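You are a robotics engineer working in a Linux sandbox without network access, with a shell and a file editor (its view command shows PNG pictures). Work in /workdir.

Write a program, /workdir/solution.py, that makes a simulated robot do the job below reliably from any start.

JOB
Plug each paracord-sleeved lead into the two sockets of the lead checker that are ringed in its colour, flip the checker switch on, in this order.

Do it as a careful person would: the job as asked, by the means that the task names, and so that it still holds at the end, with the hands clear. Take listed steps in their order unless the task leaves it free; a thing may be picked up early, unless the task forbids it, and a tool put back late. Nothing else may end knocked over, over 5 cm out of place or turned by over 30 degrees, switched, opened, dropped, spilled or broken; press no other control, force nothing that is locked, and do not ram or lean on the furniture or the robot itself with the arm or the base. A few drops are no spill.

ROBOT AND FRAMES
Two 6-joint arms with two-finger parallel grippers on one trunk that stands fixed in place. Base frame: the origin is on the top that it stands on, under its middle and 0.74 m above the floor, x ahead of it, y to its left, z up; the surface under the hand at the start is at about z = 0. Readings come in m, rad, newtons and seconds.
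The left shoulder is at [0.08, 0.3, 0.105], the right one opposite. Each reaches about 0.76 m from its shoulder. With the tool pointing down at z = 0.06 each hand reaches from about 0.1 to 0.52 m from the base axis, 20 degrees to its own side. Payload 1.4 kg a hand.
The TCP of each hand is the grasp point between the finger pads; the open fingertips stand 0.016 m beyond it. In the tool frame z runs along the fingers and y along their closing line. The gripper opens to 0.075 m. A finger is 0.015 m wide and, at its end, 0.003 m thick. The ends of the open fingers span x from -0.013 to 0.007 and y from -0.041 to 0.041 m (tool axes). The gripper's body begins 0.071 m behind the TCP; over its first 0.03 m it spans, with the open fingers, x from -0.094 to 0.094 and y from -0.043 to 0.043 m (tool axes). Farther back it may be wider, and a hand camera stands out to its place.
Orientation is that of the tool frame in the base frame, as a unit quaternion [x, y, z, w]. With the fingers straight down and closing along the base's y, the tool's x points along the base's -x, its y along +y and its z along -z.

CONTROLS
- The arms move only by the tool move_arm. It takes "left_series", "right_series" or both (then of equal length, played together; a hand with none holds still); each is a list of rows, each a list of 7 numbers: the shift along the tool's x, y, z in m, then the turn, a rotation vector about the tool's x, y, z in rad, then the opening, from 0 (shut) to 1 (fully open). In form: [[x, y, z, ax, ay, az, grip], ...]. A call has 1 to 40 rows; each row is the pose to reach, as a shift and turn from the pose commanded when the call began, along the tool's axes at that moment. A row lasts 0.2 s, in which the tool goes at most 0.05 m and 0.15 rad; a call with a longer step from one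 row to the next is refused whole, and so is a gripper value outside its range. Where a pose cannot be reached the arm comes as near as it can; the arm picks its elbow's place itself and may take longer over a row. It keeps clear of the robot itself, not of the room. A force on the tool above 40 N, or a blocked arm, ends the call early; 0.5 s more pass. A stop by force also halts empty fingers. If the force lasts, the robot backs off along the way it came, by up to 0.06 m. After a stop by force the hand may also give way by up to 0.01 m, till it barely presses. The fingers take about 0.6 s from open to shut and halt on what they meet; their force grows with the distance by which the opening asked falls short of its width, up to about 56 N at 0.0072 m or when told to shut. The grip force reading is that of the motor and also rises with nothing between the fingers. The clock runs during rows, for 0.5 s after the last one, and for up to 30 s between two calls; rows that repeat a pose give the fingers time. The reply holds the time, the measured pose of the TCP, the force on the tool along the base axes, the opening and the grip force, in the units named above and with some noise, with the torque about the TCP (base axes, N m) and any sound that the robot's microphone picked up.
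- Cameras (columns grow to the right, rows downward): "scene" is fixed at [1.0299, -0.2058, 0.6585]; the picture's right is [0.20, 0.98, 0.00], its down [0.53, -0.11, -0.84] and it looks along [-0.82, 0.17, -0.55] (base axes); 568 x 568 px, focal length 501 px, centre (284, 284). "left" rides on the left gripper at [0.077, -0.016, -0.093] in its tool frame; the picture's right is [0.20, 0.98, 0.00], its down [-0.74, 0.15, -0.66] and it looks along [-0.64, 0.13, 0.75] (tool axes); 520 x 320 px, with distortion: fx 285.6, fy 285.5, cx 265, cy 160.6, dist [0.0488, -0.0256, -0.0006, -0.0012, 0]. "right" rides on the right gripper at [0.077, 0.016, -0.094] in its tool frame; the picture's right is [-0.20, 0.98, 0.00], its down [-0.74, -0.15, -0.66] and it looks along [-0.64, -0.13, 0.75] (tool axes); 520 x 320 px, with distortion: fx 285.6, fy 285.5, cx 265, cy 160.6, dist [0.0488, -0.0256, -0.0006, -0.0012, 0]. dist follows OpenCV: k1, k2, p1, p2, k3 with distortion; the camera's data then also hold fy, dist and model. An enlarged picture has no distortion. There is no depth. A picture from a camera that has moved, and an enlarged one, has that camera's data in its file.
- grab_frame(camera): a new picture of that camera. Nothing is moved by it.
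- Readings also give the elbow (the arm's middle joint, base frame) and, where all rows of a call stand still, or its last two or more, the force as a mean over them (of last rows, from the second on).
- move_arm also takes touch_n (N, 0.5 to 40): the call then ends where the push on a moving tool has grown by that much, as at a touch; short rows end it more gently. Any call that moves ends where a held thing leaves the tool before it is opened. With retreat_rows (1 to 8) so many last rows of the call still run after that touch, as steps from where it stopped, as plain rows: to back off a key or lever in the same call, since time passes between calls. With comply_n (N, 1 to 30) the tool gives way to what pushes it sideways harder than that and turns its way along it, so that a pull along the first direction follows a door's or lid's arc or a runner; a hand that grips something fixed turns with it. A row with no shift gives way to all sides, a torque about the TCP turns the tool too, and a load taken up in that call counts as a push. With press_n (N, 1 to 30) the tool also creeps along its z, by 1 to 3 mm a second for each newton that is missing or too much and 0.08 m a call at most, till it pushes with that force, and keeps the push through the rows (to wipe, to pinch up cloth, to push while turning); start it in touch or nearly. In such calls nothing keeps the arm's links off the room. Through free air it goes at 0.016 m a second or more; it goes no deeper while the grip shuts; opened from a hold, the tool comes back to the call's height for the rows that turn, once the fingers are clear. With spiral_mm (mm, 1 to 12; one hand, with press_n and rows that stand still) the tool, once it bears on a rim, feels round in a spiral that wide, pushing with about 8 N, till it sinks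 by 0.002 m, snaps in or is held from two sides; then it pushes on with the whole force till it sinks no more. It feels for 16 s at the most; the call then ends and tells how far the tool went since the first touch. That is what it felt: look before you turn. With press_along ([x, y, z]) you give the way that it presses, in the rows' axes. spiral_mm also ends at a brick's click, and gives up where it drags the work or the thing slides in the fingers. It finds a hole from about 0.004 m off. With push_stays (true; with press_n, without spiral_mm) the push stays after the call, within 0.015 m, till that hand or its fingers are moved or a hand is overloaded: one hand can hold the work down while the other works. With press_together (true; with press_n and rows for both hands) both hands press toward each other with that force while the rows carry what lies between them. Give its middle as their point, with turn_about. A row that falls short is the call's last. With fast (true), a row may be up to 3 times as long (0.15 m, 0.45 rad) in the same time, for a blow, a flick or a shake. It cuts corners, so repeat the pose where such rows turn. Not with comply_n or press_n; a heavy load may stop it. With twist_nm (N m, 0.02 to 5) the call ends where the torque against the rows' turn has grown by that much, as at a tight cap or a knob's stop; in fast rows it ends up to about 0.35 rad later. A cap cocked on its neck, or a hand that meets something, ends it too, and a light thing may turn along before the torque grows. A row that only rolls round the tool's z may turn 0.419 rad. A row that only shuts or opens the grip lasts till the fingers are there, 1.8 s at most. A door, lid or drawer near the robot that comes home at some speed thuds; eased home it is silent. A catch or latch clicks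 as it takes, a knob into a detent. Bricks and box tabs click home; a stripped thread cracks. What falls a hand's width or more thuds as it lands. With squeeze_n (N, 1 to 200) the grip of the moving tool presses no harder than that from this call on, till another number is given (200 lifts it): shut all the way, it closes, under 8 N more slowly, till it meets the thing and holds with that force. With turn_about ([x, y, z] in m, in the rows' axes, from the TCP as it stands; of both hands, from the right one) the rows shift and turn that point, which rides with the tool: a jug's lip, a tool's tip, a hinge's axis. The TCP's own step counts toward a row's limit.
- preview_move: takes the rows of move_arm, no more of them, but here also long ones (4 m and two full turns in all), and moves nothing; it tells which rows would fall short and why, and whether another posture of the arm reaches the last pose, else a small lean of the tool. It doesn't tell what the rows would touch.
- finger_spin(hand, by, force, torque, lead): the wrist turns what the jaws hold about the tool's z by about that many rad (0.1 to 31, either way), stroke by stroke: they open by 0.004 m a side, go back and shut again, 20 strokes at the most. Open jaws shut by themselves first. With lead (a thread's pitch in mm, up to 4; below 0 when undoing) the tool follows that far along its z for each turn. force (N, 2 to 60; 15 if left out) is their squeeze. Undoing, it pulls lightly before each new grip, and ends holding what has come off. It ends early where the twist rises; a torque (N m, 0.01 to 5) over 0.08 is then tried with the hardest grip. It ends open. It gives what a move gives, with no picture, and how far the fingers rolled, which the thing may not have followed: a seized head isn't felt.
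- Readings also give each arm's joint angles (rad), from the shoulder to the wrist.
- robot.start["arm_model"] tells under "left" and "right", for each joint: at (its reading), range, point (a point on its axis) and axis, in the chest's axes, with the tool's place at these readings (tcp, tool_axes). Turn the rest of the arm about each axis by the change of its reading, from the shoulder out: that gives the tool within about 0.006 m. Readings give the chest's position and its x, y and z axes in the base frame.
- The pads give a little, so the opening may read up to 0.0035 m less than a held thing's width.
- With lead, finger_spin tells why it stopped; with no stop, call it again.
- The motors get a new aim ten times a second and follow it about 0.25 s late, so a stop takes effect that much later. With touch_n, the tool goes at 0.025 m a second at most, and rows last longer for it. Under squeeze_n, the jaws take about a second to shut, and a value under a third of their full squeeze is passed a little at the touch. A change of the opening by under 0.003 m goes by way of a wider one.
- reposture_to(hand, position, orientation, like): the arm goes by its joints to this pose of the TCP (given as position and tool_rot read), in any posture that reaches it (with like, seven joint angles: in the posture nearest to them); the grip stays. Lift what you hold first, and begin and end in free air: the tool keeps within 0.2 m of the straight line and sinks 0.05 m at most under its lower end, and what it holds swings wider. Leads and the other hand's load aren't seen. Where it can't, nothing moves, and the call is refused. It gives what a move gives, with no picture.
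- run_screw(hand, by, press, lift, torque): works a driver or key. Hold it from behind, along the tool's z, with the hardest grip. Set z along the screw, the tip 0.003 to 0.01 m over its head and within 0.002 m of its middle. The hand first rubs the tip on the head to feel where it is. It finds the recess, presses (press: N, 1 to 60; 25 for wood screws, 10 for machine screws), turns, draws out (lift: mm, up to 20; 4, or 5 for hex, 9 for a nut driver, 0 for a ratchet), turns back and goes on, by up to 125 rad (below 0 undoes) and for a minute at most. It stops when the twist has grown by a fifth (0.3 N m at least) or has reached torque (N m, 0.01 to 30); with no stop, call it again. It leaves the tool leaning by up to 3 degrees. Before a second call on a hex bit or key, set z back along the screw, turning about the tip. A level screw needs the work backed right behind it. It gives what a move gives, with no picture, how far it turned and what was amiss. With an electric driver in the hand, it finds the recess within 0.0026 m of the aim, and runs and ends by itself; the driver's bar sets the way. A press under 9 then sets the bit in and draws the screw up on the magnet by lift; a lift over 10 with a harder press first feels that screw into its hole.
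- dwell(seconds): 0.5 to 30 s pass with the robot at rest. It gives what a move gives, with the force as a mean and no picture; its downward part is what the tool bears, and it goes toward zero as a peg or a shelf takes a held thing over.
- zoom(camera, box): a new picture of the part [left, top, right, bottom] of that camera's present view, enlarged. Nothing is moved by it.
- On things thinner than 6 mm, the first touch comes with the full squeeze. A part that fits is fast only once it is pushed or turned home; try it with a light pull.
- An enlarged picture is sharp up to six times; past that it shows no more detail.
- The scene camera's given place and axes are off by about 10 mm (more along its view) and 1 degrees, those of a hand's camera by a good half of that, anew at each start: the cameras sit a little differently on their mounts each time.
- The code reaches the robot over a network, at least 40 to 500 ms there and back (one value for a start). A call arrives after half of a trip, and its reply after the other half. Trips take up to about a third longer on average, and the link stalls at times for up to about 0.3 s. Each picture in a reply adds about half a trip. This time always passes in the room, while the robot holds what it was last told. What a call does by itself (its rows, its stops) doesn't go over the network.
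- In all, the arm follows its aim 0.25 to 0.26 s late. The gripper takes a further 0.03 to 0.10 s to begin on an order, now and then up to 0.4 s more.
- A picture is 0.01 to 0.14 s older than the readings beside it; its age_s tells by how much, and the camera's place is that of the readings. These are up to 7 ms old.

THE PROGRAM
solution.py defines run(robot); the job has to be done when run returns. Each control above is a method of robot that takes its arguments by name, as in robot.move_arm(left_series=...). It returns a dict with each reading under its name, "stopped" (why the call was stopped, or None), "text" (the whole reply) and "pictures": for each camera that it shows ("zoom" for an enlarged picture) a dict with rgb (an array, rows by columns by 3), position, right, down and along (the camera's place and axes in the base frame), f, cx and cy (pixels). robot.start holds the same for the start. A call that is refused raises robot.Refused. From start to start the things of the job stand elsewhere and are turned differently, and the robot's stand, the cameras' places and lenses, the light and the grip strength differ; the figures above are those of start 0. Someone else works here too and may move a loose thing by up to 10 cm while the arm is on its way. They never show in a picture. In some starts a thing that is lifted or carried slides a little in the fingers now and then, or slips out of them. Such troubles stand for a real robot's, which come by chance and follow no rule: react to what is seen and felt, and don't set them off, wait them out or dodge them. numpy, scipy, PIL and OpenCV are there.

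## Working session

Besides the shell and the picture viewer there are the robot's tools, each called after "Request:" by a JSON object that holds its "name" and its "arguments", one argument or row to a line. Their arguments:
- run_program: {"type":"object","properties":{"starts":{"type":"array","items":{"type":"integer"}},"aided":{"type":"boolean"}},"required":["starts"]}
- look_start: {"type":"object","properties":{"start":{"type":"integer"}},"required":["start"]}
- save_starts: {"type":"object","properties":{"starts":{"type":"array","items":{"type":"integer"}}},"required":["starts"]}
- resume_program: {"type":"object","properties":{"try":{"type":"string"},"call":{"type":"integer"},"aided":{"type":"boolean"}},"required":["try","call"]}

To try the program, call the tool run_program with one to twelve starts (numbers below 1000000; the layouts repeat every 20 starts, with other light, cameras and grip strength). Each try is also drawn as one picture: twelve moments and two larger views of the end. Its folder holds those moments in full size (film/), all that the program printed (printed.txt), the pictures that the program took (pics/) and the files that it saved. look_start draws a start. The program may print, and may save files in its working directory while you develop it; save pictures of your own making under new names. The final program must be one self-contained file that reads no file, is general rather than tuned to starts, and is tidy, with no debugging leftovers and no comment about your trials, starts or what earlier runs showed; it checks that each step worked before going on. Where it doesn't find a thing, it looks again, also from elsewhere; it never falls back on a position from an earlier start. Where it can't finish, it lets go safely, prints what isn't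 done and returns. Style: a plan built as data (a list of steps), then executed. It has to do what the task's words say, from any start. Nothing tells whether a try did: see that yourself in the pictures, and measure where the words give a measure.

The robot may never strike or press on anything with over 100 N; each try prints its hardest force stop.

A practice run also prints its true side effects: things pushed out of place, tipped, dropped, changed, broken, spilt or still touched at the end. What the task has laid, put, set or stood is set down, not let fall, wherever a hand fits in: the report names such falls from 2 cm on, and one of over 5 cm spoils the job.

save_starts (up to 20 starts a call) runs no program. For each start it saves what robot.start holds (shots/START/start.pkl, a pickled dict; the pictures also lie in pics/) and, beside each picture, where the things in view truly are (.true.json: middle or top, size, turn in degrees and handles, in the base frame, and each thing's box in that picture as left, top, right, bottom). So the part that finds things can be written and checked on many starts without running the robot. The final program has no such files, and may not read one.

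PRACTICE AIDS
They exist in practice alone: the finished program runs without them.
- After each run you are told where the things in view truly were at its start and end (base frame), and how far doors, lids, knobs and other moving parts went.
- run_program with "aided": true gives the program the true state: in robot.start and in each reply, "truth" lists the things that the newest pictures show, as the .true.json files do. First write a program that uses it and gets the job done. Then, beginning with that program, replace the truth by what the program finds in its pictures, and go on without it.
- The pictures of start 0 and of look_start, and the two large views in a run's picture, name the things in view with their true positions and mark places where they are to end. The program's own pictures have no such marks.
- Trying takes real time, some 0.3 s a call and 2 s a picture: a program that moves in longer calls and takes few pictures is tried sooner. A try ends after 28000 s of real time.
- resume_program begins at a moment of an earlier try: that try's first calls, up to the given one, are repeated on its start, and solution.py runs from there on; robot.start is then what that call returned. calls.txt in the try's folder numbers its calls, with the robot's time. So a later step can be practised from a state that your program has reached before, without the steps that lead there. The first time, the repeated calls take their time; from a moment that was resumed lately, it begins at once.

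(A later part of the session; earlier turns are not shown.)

```bash
cd /workdir && cat src/d_job.py
```

```text
# ---------------------------------------------------------------- the bench

CORD_LENGTH = 0.39
CLUTTER_Z = 0.04            # cords and loose plugs lie below this


class Bench:
    """The robot at the checker: what it knows of the scene, and how it gets about in it."""

    def __init__(self, robot):
        self.robot = robot
        self.arms = [Arm(robot, side) for side in SIDES]
        self.scene = Lens.of(robot.start["pictures"]["scene"])
        self.gain = white_balance(robot.start["pictures"]["scene"])
        self.colours, self.kinds = [], {}
        self.occupied, self.seated = set(), set()       # sockets with a plug in them, and with it home
        self.knob = KNOB
        self.tiles = []
        self.random = np.random.default_rng(0)

    def look(self, point=None, radius=None):
        return photograph(self.robot, "scene", self.scene, self.gain, point, radius)

    def other(self, arm):
        return self.arms[1 - self.arms.index(arm)]

    # -- getting about

    def gaps(self, points, floor):
        """How far points are from a level, the checker, its knob and the plugs in it."""
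        gaps = [points[..., 2] - floor, box_gaps(points, CASE_LOW, CASE_HIGH),
                box_gaps(points, self.knob - KNOB_HALF, self.knob + KNOB_HALF) - 0.004]
        gaps += [segment_gaps(points, SOCKETS[i], SOCKETS[i] + 0.036 * EX) - self.kinds[self.colours[i]][0]
                 for i in self.occupied]
        return np.min(gaps, axis=0)

    def clearance(self, arm, q, opening, floor=0.0):
        """The room round an arm in these postures."""
        middles, radii = arm.balls(q, opening)
        return (self.gaps(middles, floor) - radii).min(axis=-1)

    def apart(self, arm, q, other_q):
        """The room between an arm in these postures and the other arm in its one."""
        other = self.other(arm)
        middles, radii = arm.balls(q, arm.opening)
        coarse = (radii > 0.008) | (radii < 0.002)
        gaps = [(length(middles[..., coarse, :] - middle) - radii[coarse]).min(axis=-1) - radius
                for middle, radius in zip(*other.balls(other_q, other.width)) if not 0.002 < radius < 0.008]
        return np.min(gaps, axis=0)

    def route(self, arm, goal):
        """A clear joint path for the empty hand, or None."""
        here = arm.pose
        for level, back in ((0, 0), (0.1, 0), (0.14, 0), (0.18, 0), (0.18, 0.2), (0.24, 0), (0.24, 0.3)):
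            stops = [arm.leaned(pose.shifted(max(level - pose.p[2], 0) * EZ + back * (arm.base - pose.p) * [1, 1, 0]))
                     for pose in (here, goal)]
            try:
                angles = arm.track(stops + [goal] if level else [goal])
            except Setback:
                continue
            rooms = np.array([self.clearance(arm, angles, arm.opening, -1), self.apart(arm, angles, self.other(arm).q),
                              self.clearance(arm, angles, arm.opening, CLUTTER_Z), arm.ease(angles) + 0.051])
            places = arm.pose_of(angles).p
            wanted = np.minimum(*(rooms[:, [end]] - 0.002 + 0.3 * np.maximum(length((places - places[end])[:, :2]) - 0.005, 0)
                                  for end in (0, -1)))
            if np.all(rooms >= np.minimum(wanted, 0.02 if len(arm.sightings) > 1 else 0.05)):
                return angles
        return None

    def travel(self, arm, goal):
        angles = self.route(arm, goal)
        if angles is None:
            raise Setback(f"the {arm.side} hand has no clear way")
        arm.follow(angles, stride=0.04)

    def rest_pose(self, arm):
        outward = 0.35 * np.sign(arm.kin.base[1])
        return arm.stand(arm.errors) @ Pose(attitude(outward, pitch=-0.45), arm.kin.base + 0.2 * (heading(outward) + EZ))

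    def park(self, *arms):
        """Draws arms back to where they hide nothing from the scene camera."""
        for arm in arms:
            if length(self.rest_pose(arm).p - arm.pose.p) > 0.03:
                self.travel(arm, self.rest_pose(arm))
            if arm.adrift:
                arm.anchor()

    # -- finding the checker

    def find_checker(self):
        """Finds the sockets and makes the checker's frame the world frame."""
        for arm in self.arms:
            arm.glide(arm.leaned(arm.pose.shifted((0.2 - arm.pose.p[2]) * EZ)), self.rest_pose(arm))
        view = self.look()
        blue = cv2.morphologyEx(view.mask("blue"), cv2.MORPH_OPEN, np.ones((5, 5))).astype(np.uint8)
        _, _, stats, middles = cv2.connectedComponentsWithStats(blue)
        spots = view.on_level(middles[1:], CASE_HIGH[2])
        between = np.mean([arm.base for arm in self.arms], axis=0)
        for index in np.argsort(-stats[1:, cv2.CC_STAT_AREA] * (np.linalg.norm(spots - between, axis=1) < 0.6))[:3]:
            view = self.look(spots[index], 0.24)
            rings = sorted(find_rings(view), key=lambda ring: ring[1][0])
            if sorted(colour for colour, _ in rings) == sorted(2 * COLOURS):
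                break
        else:
            raise Setback("the checker's ten sockets are not in sight")
        colours = [colour for colour, _ in rings]
        places = view.on_level(np.array([pixel for _, pixel in rings]), SOCKET_Z)
        along = places[-1] - places[0]
        rough = Pose(rot(math.atan2(-along[0], along[1]) * EZ), places.mean(axis=0) * [1, 1, 0])
        view.pose = rough.inverse() @ self.scene.pose
        if register(view, colours, (0.02, 0.02)) is None:
            raise Setback("the checker does not look as expected")
        lens = self.scene.at(view.pose)
        close = [photograph(self.robot, "scene", lens, self.gain, np.array([-0.035, y, 0.055]), 0.1)
                 for y in (-0.13, 0, 0.13)]
        marks = [checker_marks(view, colours, 4) for view in close]
        fit = least_squares(lambda x: np.concatenate(
            [soften(m.errors(v.at(lens.pose.nudged(0.01 * x))) / 0.5) for m, v in zip(marks, close)] + [x]),
            np.zeros(6), method="lm")
        pose = lens.pose.nudged(0.01 * fit.x)
        for view in close:
            view.pose = pose
        turn = rot(rotvec(pose.R @ self.scene.pose.R.T) * EZ)
        for arm in self.arms:
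            arm.origin = Pose(turn, (pose.p - turn @ self.scene.pose.p) * [1, 1, 0])
        self.scene, self.colours = self.scene.at(pose), colours
        self.kinds = {colour: self.socket_kind(close, colour) for colour in COLOURS}

    def sockets(self, colour):
        return [i for i, ring in enumerate(self.colours) if ring == colour]

    def vacant(self, colour):
        return [socket for socket in self.sockets(colour) if socket not in self.occupied]

    def socket_kind(self, views, colour):
        """Which size of plug a colour's sockets take, by the bright collar round their bores."""
        turns = np.linspace(0, 2 * math.pi, 32, endpoint=False)[:, None]
        circle = np.cos(turns) * EY + np.sin(turns) * EZ
        large, small = (sum(sample(view.value, view.project(socket + radius * circle)).mean()
                            for socket in SOCKETS[self.sockets(colour)] for view in views if view.shows(socket, 30))
                        for radius in (0.0042, 0.0027))
        return LARGE if large > small else SMALL

    # -- finding the leads

    def survey(self):
        """Takes new pictures of the whole table, and sees in them how the switch and the sockets stand."""
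        self.park(*self.arms)
        self.tiles = [self.look(self.arms[0].origin([0.37, y, 0]), 0.21) for y in (-0.37, -0.125, 0.125, 0.37)]
        knob = find_knob(self.tile_of(KNOB))
        self.knob = self.knob if knob is None else knob
        for socket, colour in enumerate(self.colours):
            score, gap = plug_in_socket(self.tile_of(SOCKETS[socket]), socket, colour, self.kinds[colour])
            if score > 0.85:
                self.occupied.add(socket)
            elif score < 0.62:
                self.occupied.discard(socket)
            if socket not in self.occupied or score > 0.85 and gap > 0.18 * self.kinds[colour][1]:
                self.seated.discard(socket)

    def tile_of(self, point):
        return min(self.tiles, key=lambda view: length(view.project(point) - view.size / 2))

    def on_table(self, eye, places):
        """Which places, as seen from the eye, are within the arms' range and not a plug in its socket."""
        free = np.min([np.linalg.norm(places - arm.base, axis=1) for arm in self.arms], axis=0) < 0.68
        rays = unit(places - eye)
        for socket, x in itertools.product(self.occupied, (0.005, 0.015, 0.025)):
            free &= np.linalg.norm(np.cross(rays, SOCKETS[socket] + x * EX - eye), axis=1) > 0.009
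        return free

    def loose_plugs(self, views, colour):
        """The plugs of a colour that lie on the table, the clearest first."""
        plugs = []
        for view in views:
            def wanted(places):
                new = np.all([np.linalg.norm(places - plug.centre, axis=1) > 0.011
                              for plug in plugs if plug.score > 0.85] + [view.shows(places, 10)], axis=0)
                return new & self.on_table(view.pose.p, places)
            plugs += find_plugs(view, colour, self.kinds[colour], wanted)
        return distinct(plugs)[:len(self.vacant(colour))]

    def find_loose(self, colour):
        """The loose plugs of a colour; the hands' cameras search for them if the scene camera shows none."""
        plugs = self.loose_plugs(self.tiles, colour)
        for arm in self.arms:
            for swing in (0.7, 0.1, -0.6):
                if not plugs:
                    yaw = -swing * np.sign(arm.base[1])
                    self.travel(arm, arm.leaned(Pose(attitude(yaw, pitch=-0.6), arm.base + 0.36 * heading(yaw) + 0.16 * EZ)))
                    plugs = self.loose_plugs([arm.look()], colour)
            self.park(arm)
        return plugs

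    def under_loop(self, places, colour):
        """1 for places under the loop that a plugged lead makes, fading with the distance from it."""
        low, high = SOCKET_Y[self.sockets(colour)]
        depth = 0.03 + math.sqrt(CORD_LENGTH ** 2 - (high - low) ** 2) / 2
        return np.exp(-box_gaps(places, [0, low, 0], [depth, high, 1]) / 0.03)

    def awkwardness(self, places):
        """How bad places are for a loose plug: under loops, by the checker, or far from the arms' best range."""
        loops = sum(self.under_loop(places, colour) for colour in COLOURS if not self.vacant(colour))
        strays = np.min([np.abs(length(places - arm.base) - 0.33) for arm in self.arms], axis=0)
        ahead = self.arms[0].origin.inverse()(places)[..., 0]
        return (np.minimum(loops, 1) + np.exp(1 - box_gaps(places, CASE_LOW, CASE_HIGH) / 0.025)
                + 15 * np.maximum(strays - 0.11, 0) + 30 * np.maximum(ahead - 0.5, 0))

    @staticmethod
    def clutter(views, places, colour=None):
        """How much of any lead, or of that of one colour, the pictures show at these places."""
        return np.max([sample(view.mask(colour) if colour else view.leads, view.project(places)) for view in views], axis=0)

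    # -- learning where the hands truly are

    def checker_viewpoints(self, arm):
        """Postures from which the hand's camera has the sockets well in view."""
        side, count = np.sign(arm.base[1]), 150000
        targets = scaled(side * self.random.uniform(-0.06, 0.15, count), EY) + 0.045 * EZ
        eyes = targets + self.random.uniform([0.07, -0.25, 0.04], [0.3, 0.25, 0.25], (count, 3))
        good = (unit(eyes - targets)[:, 0] > 0.4) & (np.abs(length(eyes - targets) - 0.22) < 0.08)
        q = arm.viewpoints(eyes[good], targets[good], self.random)[:1500]
        return q[self.clearance(arm, q, FULL_OPENING, CLUTTER_Z) > (0.04 if len(arm.sightings) > 1 else 0.07)]

    def learn_arm(self, arm):
        """Calibrates an arm by the checker, the plugs and its own fingertips in its camera."""
        arm.opening, visited, views = FULL_OPENING, [], []
        while len(arm.sightings) < 8:
            q = self.checker_viewpoints(arm)
            if len(visited) == 16 or not len(q):
                raise Setback(f"the {side} camera saw too little of the checker")
            novelty = length(q[:, None] - visited).min(axis=1) if visited else 0
            visited.append(q[np.argmax(novelty + 8 * arm.pose_of(q)(arm.camera.p)[:, 0])])
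            self.travel(arm, arm.pose_of(visited[-1]))
            view = arm.look()
            views.append(view)
            marks = register(view, self.colours, (0.025, 0.05) if len(arm.sightings) < 4 else (0.008, 0.02))
            if marks is not None and len(find_rings(view)) > 1:
                arm.remember(view, marks, 0.8)
                arm.calibrate()
        plugs = [plug for colour in COLOURS for plug in self.loose_plugs(self.tiles, colour) if plug.score > 0.8]
        inward = -np.sign(arm.base[1])
        for reach, swing, turn in ((0.4, 0.55, -0.6), (0.3, 0.1, 0.9), (0.24, -0.2, -0.5), (0.22, 0.1, 0.1)):
            place = arm.base + reach * heading(inward * swing) + 0.125 * EZ
            self.travel(arm, arm.leaned(Pose(attitude(yaw=inward * (swing + turn)), place)))
            views.append(arm.look())
            self.sight_plugs(arm, views[-1], plugs)
        lens, points = views[0].at(arm.camera), finger_corners(arm.width)
        pixels = find_finger_corners(views, lens, points)
        if pixels is None:
            raise Setback(f"the {side} fingertips were not found")
        arm.corners = (lens, points, pixels)
        arm.calibrate()

    def sight_plugs(self, arm, view, plugs):
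        """Takes plugs whose places the scene camera gave as landmarks for the hand's camera."""
        for plug in plugs:
            if view.shows(plug.centre, 30) and view.depth(plug.centre) < 0.35:
                seen = fit_plug(view, plug, [0.004, 0.004, 0.0001, 0.05, 0.01], (0.005, 0.003, 0.0015))
                if seen.score > 0.7:
                    marks = Marks(np.array([plug.centre] * 2), view.project([seen.centre] * 2), np.eye(2))
                    arm.remember(view, marks, 0.0008 * view.f / view.depth(plug.centre))
```

```bash
cd /workdir && cat src/e_handle.py src/f_plan.py
```

```text
# ---------------------------------------------------------------- the job

CARRY_Z = 0.052             # height of a carried plug
LANE_X = 0.1                # its distance from the front plate
STANDOFF = 0.007            # gap between pin and plate from which a try at the socket starts
TABLE_GAP = 0.0008          # between the fingertips and the table
GRASP_GAP, RELEASE_GAP = 0.011, 0.007       # opening beyond the barrel's width
PROBE_FORCE, SEATING_FORCE, MOST_FORCE = 3.5, 13, 22


def holding(held, plug, rolls=0.0):
    """Tool poses, rolled about the pin, that put a plug held so at the place of another."""
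    level = rot(math.asin(held.axis[2]) * EY) @ rot(-held.yaw * EZ)
    R = attitude(plug.yaw - math.pi, pitch=math.asin(plug.axis[2])) @ rot(scaled(rolls, -EX)) @ level
    return Pose(R, plug.centre - R @ held.centre)


def at_socket(held, socket, gap, rolls):
    """Tool poses with the held plug in line with a socket, its pin ending this far in front of it."""
    return holding(held, held.placed(SOCKETS[socket] + (gap + held.pin + BARREL_HALF) * EX, -EX), rolls)


def grasp_pose(plug, turn, roll, pitch, back):
    """The tool pose for a grasp, and how far the fingers then reach past the plug's axis."""
    R = attitude(plug.yaw - math.pi + turn, roll, pitch)
    spot = plug.centre - scaled(back, plug.axis)
    sag = FINGER_HALF * np.abs(R[..., 2, 0]) + (plug.radius + GRASP_GAP / 2 + 0.003) * np.abs(R[..., 2, 1])
    bite = np.minimum((spot[..., 2] - TABLE_GAP - sag) / np.abs(R[..., 2, 2]), plug.radius - TABLE_GAP)
    return Pose(R, spot - scaled(FINGER_END - bite, R[..., 2])), bite


def likeliest_offset(misses):
    """Where, across the socket's axis, to try next after the pin met the plate at these places."""
    ys, zs = grid(*[np.linspace(-0.006, 0.006, 25)] * 2)
    offsets = scaled(ys, EY) + scaled(zs, EZ)

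    def enters(places):
        return 0.9 / (1 + (length((offsets - places)[..., 1:]) / 0.0019) ** 6)

    belief = (1 + (length(offsets) / 0.002) ** 2) ** -2.5 * np.prod([1 - enters(miss) for miss in misses], axis=0)
    return offsets[np.argmax(enters(offsets[:, None]) @ belief)]


class Job(Bench):
    """The steps that handle plugs and the switch."""

    def __init__(self, robot):
        super().__init__(robot)
        self.tried = []         # arm and place of each try at the present plug
        self.drags = 0          # how often its cord was dragged

    # -- choosing a grasp

    def insertion_roll(self, arm, held, socket):
        """The least roll with which a plug held so can be pushed into the socket, or None."""
        rolls = np.radians(sorted(np.arange(-48, 49, 3), key=abs))
        good = np.ones(len(rolls), bool)
        for gap in (STANDOFF + 0.003, -held.pin):
            poses = at_socket(held, socket, gap, rolls)
            q = arm.angles_for(poses)
            good &= (arm.ease(q) > 0.04) & (self.clearance(arm, q, 2 * held.radius + RELEASE_GAP) > 0.002)
        return next((rolls[i] for i in np.flatnonzero(good)
                     if arm.kin.margin(arm.braced(poses[i], -SEATING_FORCE * EX)) > 0.01), None)

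    def grasps(self, arm, plug, views):
        """The grasps (turn, roll, pitch, back) that the arm can take of a lying plug, with their costs."""
        grasps = np.array(grid([0, math.pi], np.radians(np.arange(-20, 21, 4)), np.radians(np.arange(-40, 41, 4)),
                               [-0.003, 0.002, 0.005, 0.008]))
        poses, bite = grasp_pose(plug, *grasps)
        q = arm.angles_for(poses)
        good = np.flatnonzero((bite > 0.002) & (arm.ease(q) > 0.04))
        if len(good):
            good = good[self.clearance(arm, q[good], 2 * plug.radius + GRASP_GAP, -1) > 0.004]
        costs = 2 * np.abs(grasps[1]) + np.abs(grasps[2]) + 30 * np.abs(grasps[3] - 0.002)
        along, across = grid(np.linspace(-0.009, 0.009, 7), np.outer([-1, 1], plug.radius + np.array([0.003, 0.006, 0.009])))
        for back in set(grasps[3]):
            landing = plug.centre + scaled(along - back, plug.axis) + scaled(across, np.cross(EZ, plug.axis))
            costs[grasps[3] == back] += 3 * self.clutter(views, landing * [1, 1, 0] + 0.003 * EZ).mean()
        return sorted(((costs[i], tuple(grasps[:, i])) for i in good))

    def direct_grasp(self, arm, plug, socket, grasps):
        """Cost and grasp for the best of the grasps with which the plug can go straight into the socket."""
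        rolls, best = {}, (math.inf, None)
        for cost, grasp in grasps:
            if grasp[0] == 0 and cost < best[0] and -0.4 < grasp[2] - math.asin(plug.axis[2]) < 0.5:
                if grasp[2:] not in rolls:
                    rolls[grasp[2:]] = self.insertion_roll(arm, plug.moved(grasp_pose(plug, *grasp)[0].inverse()), socket)
                if rolls[grasp[2:]] is not None:
                    best = min(best, (cost + rolls[grasp[2:]] ** 2, grasp))
        return best

    def best_grasp(self, arm, plug, socket, grasps):
        """Cost and grasp for taking the plug to the socket or, failing that, for moving it."""
        cost, grasp = self.direct_grasp(arm, plug, socket, grasps)
        return (grasps[0][0] + 3, grasps[0][1]) if grasps and grasp is None else (cost, grasp)

    def next_lead(self):
        """The lead to work on: one that is begun, else the first of the order in which loops cover the fewest plugs."""
        begun = [colour for colour in self.unplugged() if len(self.vacant(colour)) < 2]
        if begun:
            return begun[0]
        plugs = {colour: self.loose_plugs(self.tiles, colour) for colour in self.unplugged()}

        @functools.cache
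        def covers(first, later):
            lane = SOCKETS[self.sockets(later)] + LANE_X * EX
            return sum(self.under_loop(plug.centre + drag * min(lane - plug.centre, key=length), first)
                       for plug in plugs[later] for drag in (0, 0.4))

        return min(itertools.permutations(plugs), key=lambda order: sum(covers(*pair) for pair in itertools.combinations(order, 2))
                   - 3 * sum(min(plug.score, 0.8) for plug in plugs[order[0]]))[0]

    def choose(self, plugs):
        """The arm, plug, grasp and socket to go on with, such that the lead's other end stays in the open; or None."""
        options = []
        for plug, arm in itertools.product(plugs, self.arms):
            tries = sum(who is arm and length(place - plug.centre) < 0.02 for who, place in self.tried)
            grasps = self.grasps(arm, plug, self.tiles) if tries < 2 else []
            for socket in self.vacant(plug.colour) if grasps else []:
                cost, grasp = self.best_grasp(arm, plug, socket, grasps)
                for other in (other.centre for other in plugs if other is not plug):
                    crosses = np.cross(plug.axis, other - plug.centre)[2] * SOCKET_Y[socket] < 0
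                    drag = max(length(SOCKETS[socket] + LANE_X * EX - other) - 0.25, 0)
                    cost += 0.8 * crosses + 30 * drag + 1.5 * (length(other - LANE_X * EX) < length(plug.centre - LANE_X * EX))
                options.append((cost + 3 * tries + 10 * max(0.7 - plug.score, 0), (arm, plug, grasp, socket)))
        return min(options, key=lambda option: option[0], default=(0, None))[1]

    # -- picking a plug up

    def spot_plug(self, arm, plug, radius):
        """The plug as the hand's camera sees it now, and the picture; it may have been moved."""
        for view_radius, stray in ((radius, 0.025), (None, 0.13)):
            view = arm.look(*((plug.centre, view_radius) if view_radius else ()))
            found = find_plugs(view, plug.colour, plug.kind,
                               lambda places: (length(places - plug.centre) < stray) & self.on_table(view.pose.p, places))
            if found:
                seen = max(found, key=lambda seen: seen.score - 8 * length(seen.centre - plug.centre))
                return settled_plug(view, seen), view
        raise Setback(f"the {plug.colour} plug is not to be seen where it was")

    def covered(self, plug, view):
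        """Whether the hand's picture and the scene's agree that another lead hangs over a plug."""
        along, across, up = grid(np.linspace(-0.018, 0.022, 21), np.linspace(-0.011, 0.011, 9), np.arange(0.002, 0.034, 0.002))
        places = plug.centre + scaled(along, plug.axis) + scaled(across, np.cross(EZ, plug.axis)) + scaled(up + plug.radius, EZ)
        return any(np.sum(self.clutter([view], places, colour) * self.clutter(self.tiles, places, colour)) > 5
                   for colour in COLOURS if colour != plug.colour)

    def hover(self, arm, pose, height):
        self.travel(arm, arm.leaned(pose.shifted(height * unit(EZ - pose.R[:, 2]))))

    def approach(self, arm, plug, grasp, socket):
        """Brings the open fingers to just over a plug, following it by sight; returns plug and grasp."""
        close = False
        for _ in range(7):
            arm.opening = 2 * plug.radius + GRASP_GAP if close else 0.05
            pose = grasp_pose(plug, *grasp)[0]
            self.hover(arm, pose, 0.017 if close else 0.055)
            seen, view = self.spot_plug(arm, plug, 0.034 if close else 0.05)
            if self.drags < 2 and self.covered(seen, view):
                self.tried += [(either, seen.centre) for either in 2 * self.arms]
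                raise Setback(f"another lead hangs over the {plug.colour} plug")
            stayed = length(seen.centre - plug.centre) < (0.005 if close else 0.02) and seen.axis @ plug.axis > 0.98
            plug, grasp = seen, self.best_grasp(arm, seen, socket, self.grasps(arm, seen, [view]))[1]
            if grasp is None:
                break
            if close and stayed and length(rotvec(grasp_pose(plug, *grasp)[0].R @ pose.R.T)) < 0.3:
                return plug, grasp
            close = stayed
        raise Setback(f"the {arm.side} hand cannot get over the {plug.colour} plug")

    def close_on(self, arm, pose):
        """Lowers the open fingers to a pose and shuts them; returns the pose that they got to."""
        arm.glide(arm.leaned(pose.shifted(-0.013 * pose.R[:, 2]), 0.02), arm.leaned(pose, 0.02), stride=0.005)
        reached = arm.pose
        if reached.p[2] > pose.p[2] + 0.0035:
            raise Setback(f"the {arm.side} fingers came down on something")
        arm.set_opening(0)
        return reached

    def pick(self, arm, plug, grasp):
        """Takes hold of the plug under the hand and lifts it."""
        pose = grasp_pose(plug, *grasp)[0]
        held = plug.moved(self.close_on(arm, pose).inverse())
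        arm.held = held.placed(held.centre * [1, 0, 1], held.axis * [1, 0, 1])
        arm.check_grip()
        arm.glide(arm.leaned(pose.shifted(0.012 * EZ)), stride=0.005)
        self.check_hold(arm)
        if length(arm.force) > SNAG_FORCE or not arm.holds_cleanly():
            arm.glide(arm.leaned(pose, 0.02), stride=0.005)
            self.let_go(arm)
            raise Setback(f"the fingers took more than the {plug.colour} plug, or took it askew")

    def check_hold(self, arm):
        """Measures where the plug is between the fingers now."""
        arm.check_grip()
        view = arm.look_at_fingers(arm.held.centre + 0.3 * arm.held.pin * arm.held.axis, 0.03)
        arm.held = plug_in_hand(view, arm.held, arm.width)

    def carry(self, arm, goal):
        """Carries the held plug, clear of the checker's front, to above where the tool pose would put it."""
        def raised(pose):
            centre = pose(arm.held.centre)
            return arm.leaned(pose.shifted([max(LANE_X - centre[0], 0), 0, max(CARRY_Z - centre[2], 0)]))

        here, out = arm.pose, raised(arm.pose)
        under = self.gaps(here(arm.held.tip) * [1, 1, 0] + SOCKET_Z * EZ, -1) < 0.02
        corner = arm.leaned(here.shifted((out.p - here.p) * ([0.5, 0, 0] if under else [0.1, 0, 1])))
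        arm.haul(corner, out, raised(goal))

    def put_down(self, arm):
        """Lays the held plug on a free spot from which a hand can take it to its socket."""
        held = arm.held
        here = held.moved(arm.pose)
        sockets = SOCKETS[self.sockets(held.colour)]
        anchors = [SOCKETS[i] for i in self.sockets(held.colour) if i in self.occupied]
        xs, ys, swings = grid(np.arange(0.08, 0.25, 0.02), np.arange(-0.34, 0.35, 0.02), np.radians(np.arange(-120, 121, 20)))
        centres, axes = np.stack([xs, ys, np.full(len(xs), held.radius + 0.001)], axis=1), heading(math.pi + swings)
        along, across = grid(np.linspace(-0.025, 0.025, 7), np.linspace(-0.018, 0.018, 7))
        ground = centres[:, None] + along[:, None] * axes[:, None] + across[:, None] * np.cross(EZ, axes)[:, None]
        costs = (8 * self.clutter(self.tiles, ground * [1, 1, 0.3]).mean(axis=1) + 2 * self.awkwardness(centres)
                 + 0.5 * swings ** 2 + 0.2 * length(axes - here.axis) + 2 * length(centres - here.centre)
                 + 2 * length(centres[:, None] - sockets).min(axis=1) + 0.2 * self.random.random(len(xs))
                 + sum(30 * np.maximum(length(centres - anchor) - 0.28, 0) for anchor in anchors))
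        poses = Pose(np.array([holding(held, held.placed(centre, axis)).R for centre, axis in zip(centres, axes)]), centres)
        poses = poses.shifted(-rotated(poses.R, held.centre))
        q = arm.angles_for(poses, rounds=1)
        costs[(arm.ease(q) < 0.06) | (self.clearance(arm, q, 0.03, -1) < 0.01)] = math.inf
        if costs.min() == math.inf:
            raise Setback(f"there is no place to lay the {held.colour} plug")
        self.carry(arm, poses[costs.argmin()])
        arm.glide(poses[costs.argmin()], stride=0.008)
        self.let_go(arm)

    def let_go(self, arm):
        """Opens the fingers a little and draws them up off whatever is between them."""
        arm.held = None
        arm.set_opening(max(arm.width + 0.0015 + RELEASE_GAP, arm.opening, 0.016))
        pose = arm.pose
        arm.glide(arm.leaned(pose.shifted(0.003 * EX - 0.035 * pose.R[:, 2])), stride=0.008)

    def free_hands(self):
        """Sets down whatever a hand holds, where it is if need be, and lets go."""
        for arm in self.arms:
            if arm.held is not None and box_gaps(arm.pose(arm.held.tip), CASE_LOW, CASE_HIGH - 0.004 * EX) > 0:
                try:
                    arm.check_grip()
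                    self.put_down(arm)
                except Setback:
                    with contextlib.suppress(Setback):
                        room = self.clearance(arm, arm.q, arm.width) - 0.004
                        arm.haul(arm.leaned(arm.pose.shifted(-max(room, 0) * (arm.held is not None) * EZ)))
            if arm.opening == 0:
                self.let_go(arm)

    # -- drawing a plug into the open by its cord

    def choose_drag(self, colour, plugs):
        """The arm, a free stretch of the cord, and the shift of it that brings the plug to a better place."""
        cords = distinct([cord for view in self.tiles for cord in find_cord(view, colour)])
        anchors = [SOCKETS[i] + 0.04 * EX for i in self.sockets(colour) if i in self.occupied]
        sizes, angles = grid([0.06, 0.09, 0.12, 0.15], np.radians(np.arange(0, 360, 20)))
        shifts, options = scaled(sizes, heading(angles)), []
        for cord, arm, way in itertools.product(cords, self.arms, (1, -1)):
            cord = cord.placed(cord.centre, way * cord.axis)
            end = min((plug.centre for plug in plugs), key=lambda end: length(end - cord.centre), default=cord.centre)
            rest, goals = length(end - cord.centre), cord.centre + shifts
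            ends = goals - scaled(np.minimum(rest, length(goals - end)), unit(goals - end))
            poses = grasp_pose(cord, 0, 0, 0, 0)[0].shifted(np.vstack([np.zeros(3), shifts / 2, shifts]))
            q = arm.angles_for(poses, rounds=1)
            if arm.ease(q[0]) < 0.06:
                continue
            bad = (arm.ease(q) < 0.04) | (self.clearance(arm, q, 0.024, -1) < 0.02)
            costs = (self.awkwardness(ends) + 0.5 * self.awkwardness(goals) + 0.5 * self.awkwardness(cord.centre) - cord.score
                     + 10 * rest + 30 * np.maximum(0.06 - length(ends - end), 0) + 0.2 * self.random.random(len(goals)))
            for anchor in anchors:
                bad[-len(goals):] |= length(goals - anchor) > min(length(cord.centre - anchor) + 0.07, CORD_LENGTH - 0.04 - rest)
            good = np.flatnonzero(~(bad[0] | bad[1:].reshape(2, -1).any(axis=0)))
            options += [(costs[i], (arm, cord, shifts[i])) for i in good]
        if not options:
            raise Setback(f"neither a {colour} plug nor its cord lies where a hand can take it")
        return min(options, key=lambda option: option[0])[1]

    def drag(self, arm, cord, shift):
        arm.opening = 0.05
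        self.hover(arm, grasp_pose(cord, 0, 0, 0, 0)[0], 0.055)
        seen = min(find_cord(arm.look(cord.centre, 0.08), cord.colour), default=None,
                   key=lambda seen: length(seen.centre - cord.centre) - 0.05 * (seen.score + abs(seen.axis @ cord.axis)))
        if seen is None or length(seen.centre - cord.centre) > 0.06:
            raise Setback(f"the {cord.colour} cord is not to be seen where it was")
        pose = grasp_pose(seen, math.pi * (seen.axis @ cord.axis < 0), 0, 0, 0)[0]
        arm.opening = 0.024
        self.hover(arm, pose, 0.045)
        self.close_on(arm, pose)
        if not 0.0005 < arm.width < 0.006:
            raise Setback(f"the fingers did not close on the {cord.colour} cord alone")
        arm.haul(arm.leaned(pose.shifted(0.008 * EZ)), arm.leaned(pose.shifted(shift + 0.008 * EZ)))
        self.let_go(arm)

    # -- plugging it in

    def feel(self, arm, socket):
        """The force with which the hand pushes toward the plate, and the pin's end relative to the socket."""
        force, pose = arm.pressing(-EX)
        return force, pose(arm.held.tip) - SOCKETS[socket]

    def slide(self, arm, socket, at, way, done):
        """Works the plug in (way 1) or out (-1) with rising force until done(); tells whether it got there."""
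        force, tip = self.feel(arm, socket)
        for _ in range(40):
            if done() or way * force > MOST_FORCE:
                break
            arm.press(at(tip[0] - way * 0.004), -force * EX)
            before, (force, tip) = tip[0], self.feel(arm, socket)
            force += way * (1.2 if way * (before - tip[0]) < 0.002 else -0.3)
        reached = done()
        arm.press(at(tip[0]), 0 * EX)
        return reached

    def seat(self, arm, socket, at):
        """Pushes the plug in till it snaps and tries it with a light pull; draws it out again if it is not fast."""
        if self.slide(arm, socket, at, 1, lambda: "snap" in arm.sounds):
            depth = self.feel(arm, socket)[1][0]
            arm.press(at(depth), PROBE_FORCE * EX)
            fast = self.feel(arm, socket)[1][0] < depth + 0.005 and "pop" not in arm.sounds
            arm.press(at(depth), 0 * EX)
            if fast:
                self.occupied.add(socket)
                self.seated.add(socket)
                self.tried, self.drags = [], 0
                self.let_go(arm)
                return
        if self.slide(arm, socket, at, -1, lambda: self.feel(arm, socket)[1][0] > 0):
            self.occupied.discard(socket)
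            arm.glide(at(STANDOFF), stride=0.005)
        raise Setback(f"the {arm.held.colour} plug did not snap home")

    def insert(self, arm, socket, roll):
        """Feels for the socket's bore and seats the plug in it."""
        held, misses, offset = arm.held, [], np.zeros(3)

        def at(gap):
            return at_socket(held, socket, gap, roll).shifted(offset)

        arm.haul(arm.leaned(at(STANDOFF + 0.005).shifted((CARRY_Z - SOCKET_Z) * EZ)), at(STANDOFF))
        arm.sounds.clear()
        while len(misses) < 9:
            arm.check_grip()
            offset = likeliest_offset(misses)
            arm.press(at(-0.007), -PROBE_FORCE * EX, through=[at(STANDOFF), at(0)])
            tip = self.feel(arm, socket)[1]
            if tip[0] < min([-0.0035] + [miss[0] - 0.0025 for miss in misses[:1]]):
                offset = tip * [0, 1, 1]
                return self.seat(arm, socket, at)
            misses.append(tip)
            arm.glide(at(tip[0]), at(STANDOFF), stride=0.005)
        raise Setback(f"the {held.colour} plug did not find its socket")

    def deliver(self, arm, socket):
        """Takes the held plug to the socket and plugs it in."""
        def roll():
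            angle = self.insertion_roll(arm, arm.held, socket)
            if angle is None or not arm.holds_cleanly():
                raise Setback(f"the {arm.held.colour} plug needs another grip")
            return angle

        self.carry(arm, at_socket(arm.held, socket, STANDOFF, roll()))
        self.check_hold(arm)
        self.insert(arm, socket, roll())

    def press_home(self, socket):
        """Takes hold of a plug that sits loosely in its socket, and seats it."""
        colour = self.colours[socket]
        held = Plug(colour, self.kinds[colour], [0.002, 0, 0.01], EX, 1.0)
        gap = max(plug_in_socket(self.look(SOCKETS[socket] + 0.03 * EX, 0.06), socket, colour, held.kind)[1], 0)
        rolls = [(self.insertion_roll(arm, held, socket), arm) for arm in self.arms]
        roll, arm = min((pair for pair in rolls if pair[0] is not None), key=lambda pair: abs(pair[0]), default=(0, None))
        if arm is None:
            raise Setback(f"no hand gets at the loose {colour} plug")

        def at(gap):
            return at_socket(held, socket, gap, roll)

        arm.opening = 2 * held.radius + RELEASE_GAP
        self.hover(arm, at(gap - held.pin), 0.035)
        self.close_on(arm, at(gap - held.pin))
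        arm.held = held
        arm.check_grip()
        arm.sounds.clear()
        self.seat(arm, socket, at)

    def unplugged(self):
        return [colour for colour in COLOURS if len(self.seated.intersection(self.sockets(colour))) < 2]

    def plug_an_end(self):
        """Plugs the next end of a lead, or brings it to where that can be done."""
        colour = self.next_lead()
        loose = (self.occupied - self.seated).intersection(self.sockets(colour))
        if loose:
            return self.press_home(min(loose))
        plugs = self.find_loose(colour)
        choice = self.choose(plugs)
        if choice is None:
            self.tried, self.drags = [], self.drags + 1
            return self.drag(*self.choose_drag(colour, plugs))
        arm, plug, grasp, socket = choice
        self.tried.append((arm, plug.centre))
        self.pick(arm, *self.approach(arm, plug, grasp, socket))
        return self.deliver(arm, socket)

    # -- the switch

    def switched_on(self):
        return self.knob[1] > KNOB[1] + 0.8 * KNOB_TRAVEL

    def push_switch(self):
        """Straddles the knob and pushes it to ON with the inside of a finger."""
        opening = 0.036
        start = Pose(attitude(), self.knob + (FINGER_END - 0.004) * EZ)
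        touch = start.shifted((opening / 2 - KNOB_HALF[1]) * EY)
        end = touch.shifted((KNOB[1] + KNOB_TRAVEL - self.knob[1]) * EY)
        arm = max(self.arms, key=lambda arm: min(arm.ease(arm.angles_for(pose)) for pose in (start, end)))
        start, touch, end = (arm.leaned(pose, 0.08) for pose in (start, touch, end))
        arm.opening = opening
        self.hover(arm, start, 0.03)
        arm.glide(start, touch, stride=0.005)
        for force in (3, 6, 10, 15):
            arm.press(end, force * EY)
            if arm.pressing(EY)[1].p[1] > end.p[1] - 0.004:
                break
        arm.glide(end.shifted(-0.007 * EY), arm.leaned(end.shifted(0.035 * EZ - 0.007 * EY)), stride=0.006)

    def take_stock(self):
        """Empties the hands, draws them back, and looks how things stand."""
        self.free_hands()
        if self.colours:
            self.survey()


# ---------------------------------------------------------------- the plan

Step = collections.namedtuple("Step", "name action done tries")


def make_plan(job):
    def plugged(count):
        return lambda: len(COLOURS) - len(job.unplugged()) >= count

    def calibration(arm):
        return Step(f"calibrate the {arm.side} arm", lambda: job.learn_arm(arm), lambda: arm.corners is not None, 3)

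    return [Step("find the checker", job.find_checker, lambda: bool(job.tiles), 4),
            *map(calibration, job.arms),
            *(Step(f"plug lead {count} of {len(COLOURS)}", job.plug_an_end, plugged(count), 24)
              for count in range(1, len(COLOURS) + 1)),
            Step("switch the checker on", job.push_switch, job.switched_on, 4)]


def execute(step, job):
    """Tries a step till its check passes; returns None then, else what went wrong last."""
    trouble = "its check failed"
    for _ in range(step.tries):
        if step.done():
            break
        for action in (step.action, job.take_stock):
            try:
                action()
            except Setback as setback:
                trouble = str(setback)
    return None if step.done() else trouble


def run(robot):
    job = Job(robot)
    plan = make_plan(job)
    for index, step in enumerate(plan):
        trouble = execute(step, job)
        if trouble:
            print(f"Could not {step.name}: {trouble}.")
            print("Not done:", "; ".join(step.name for step in plan[index:]) + ".")
            print("Leads not plugged:", ", ".join(job.unplugged()) or "none")
            return
    print("All leads are plugged and the checker is on.")
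```

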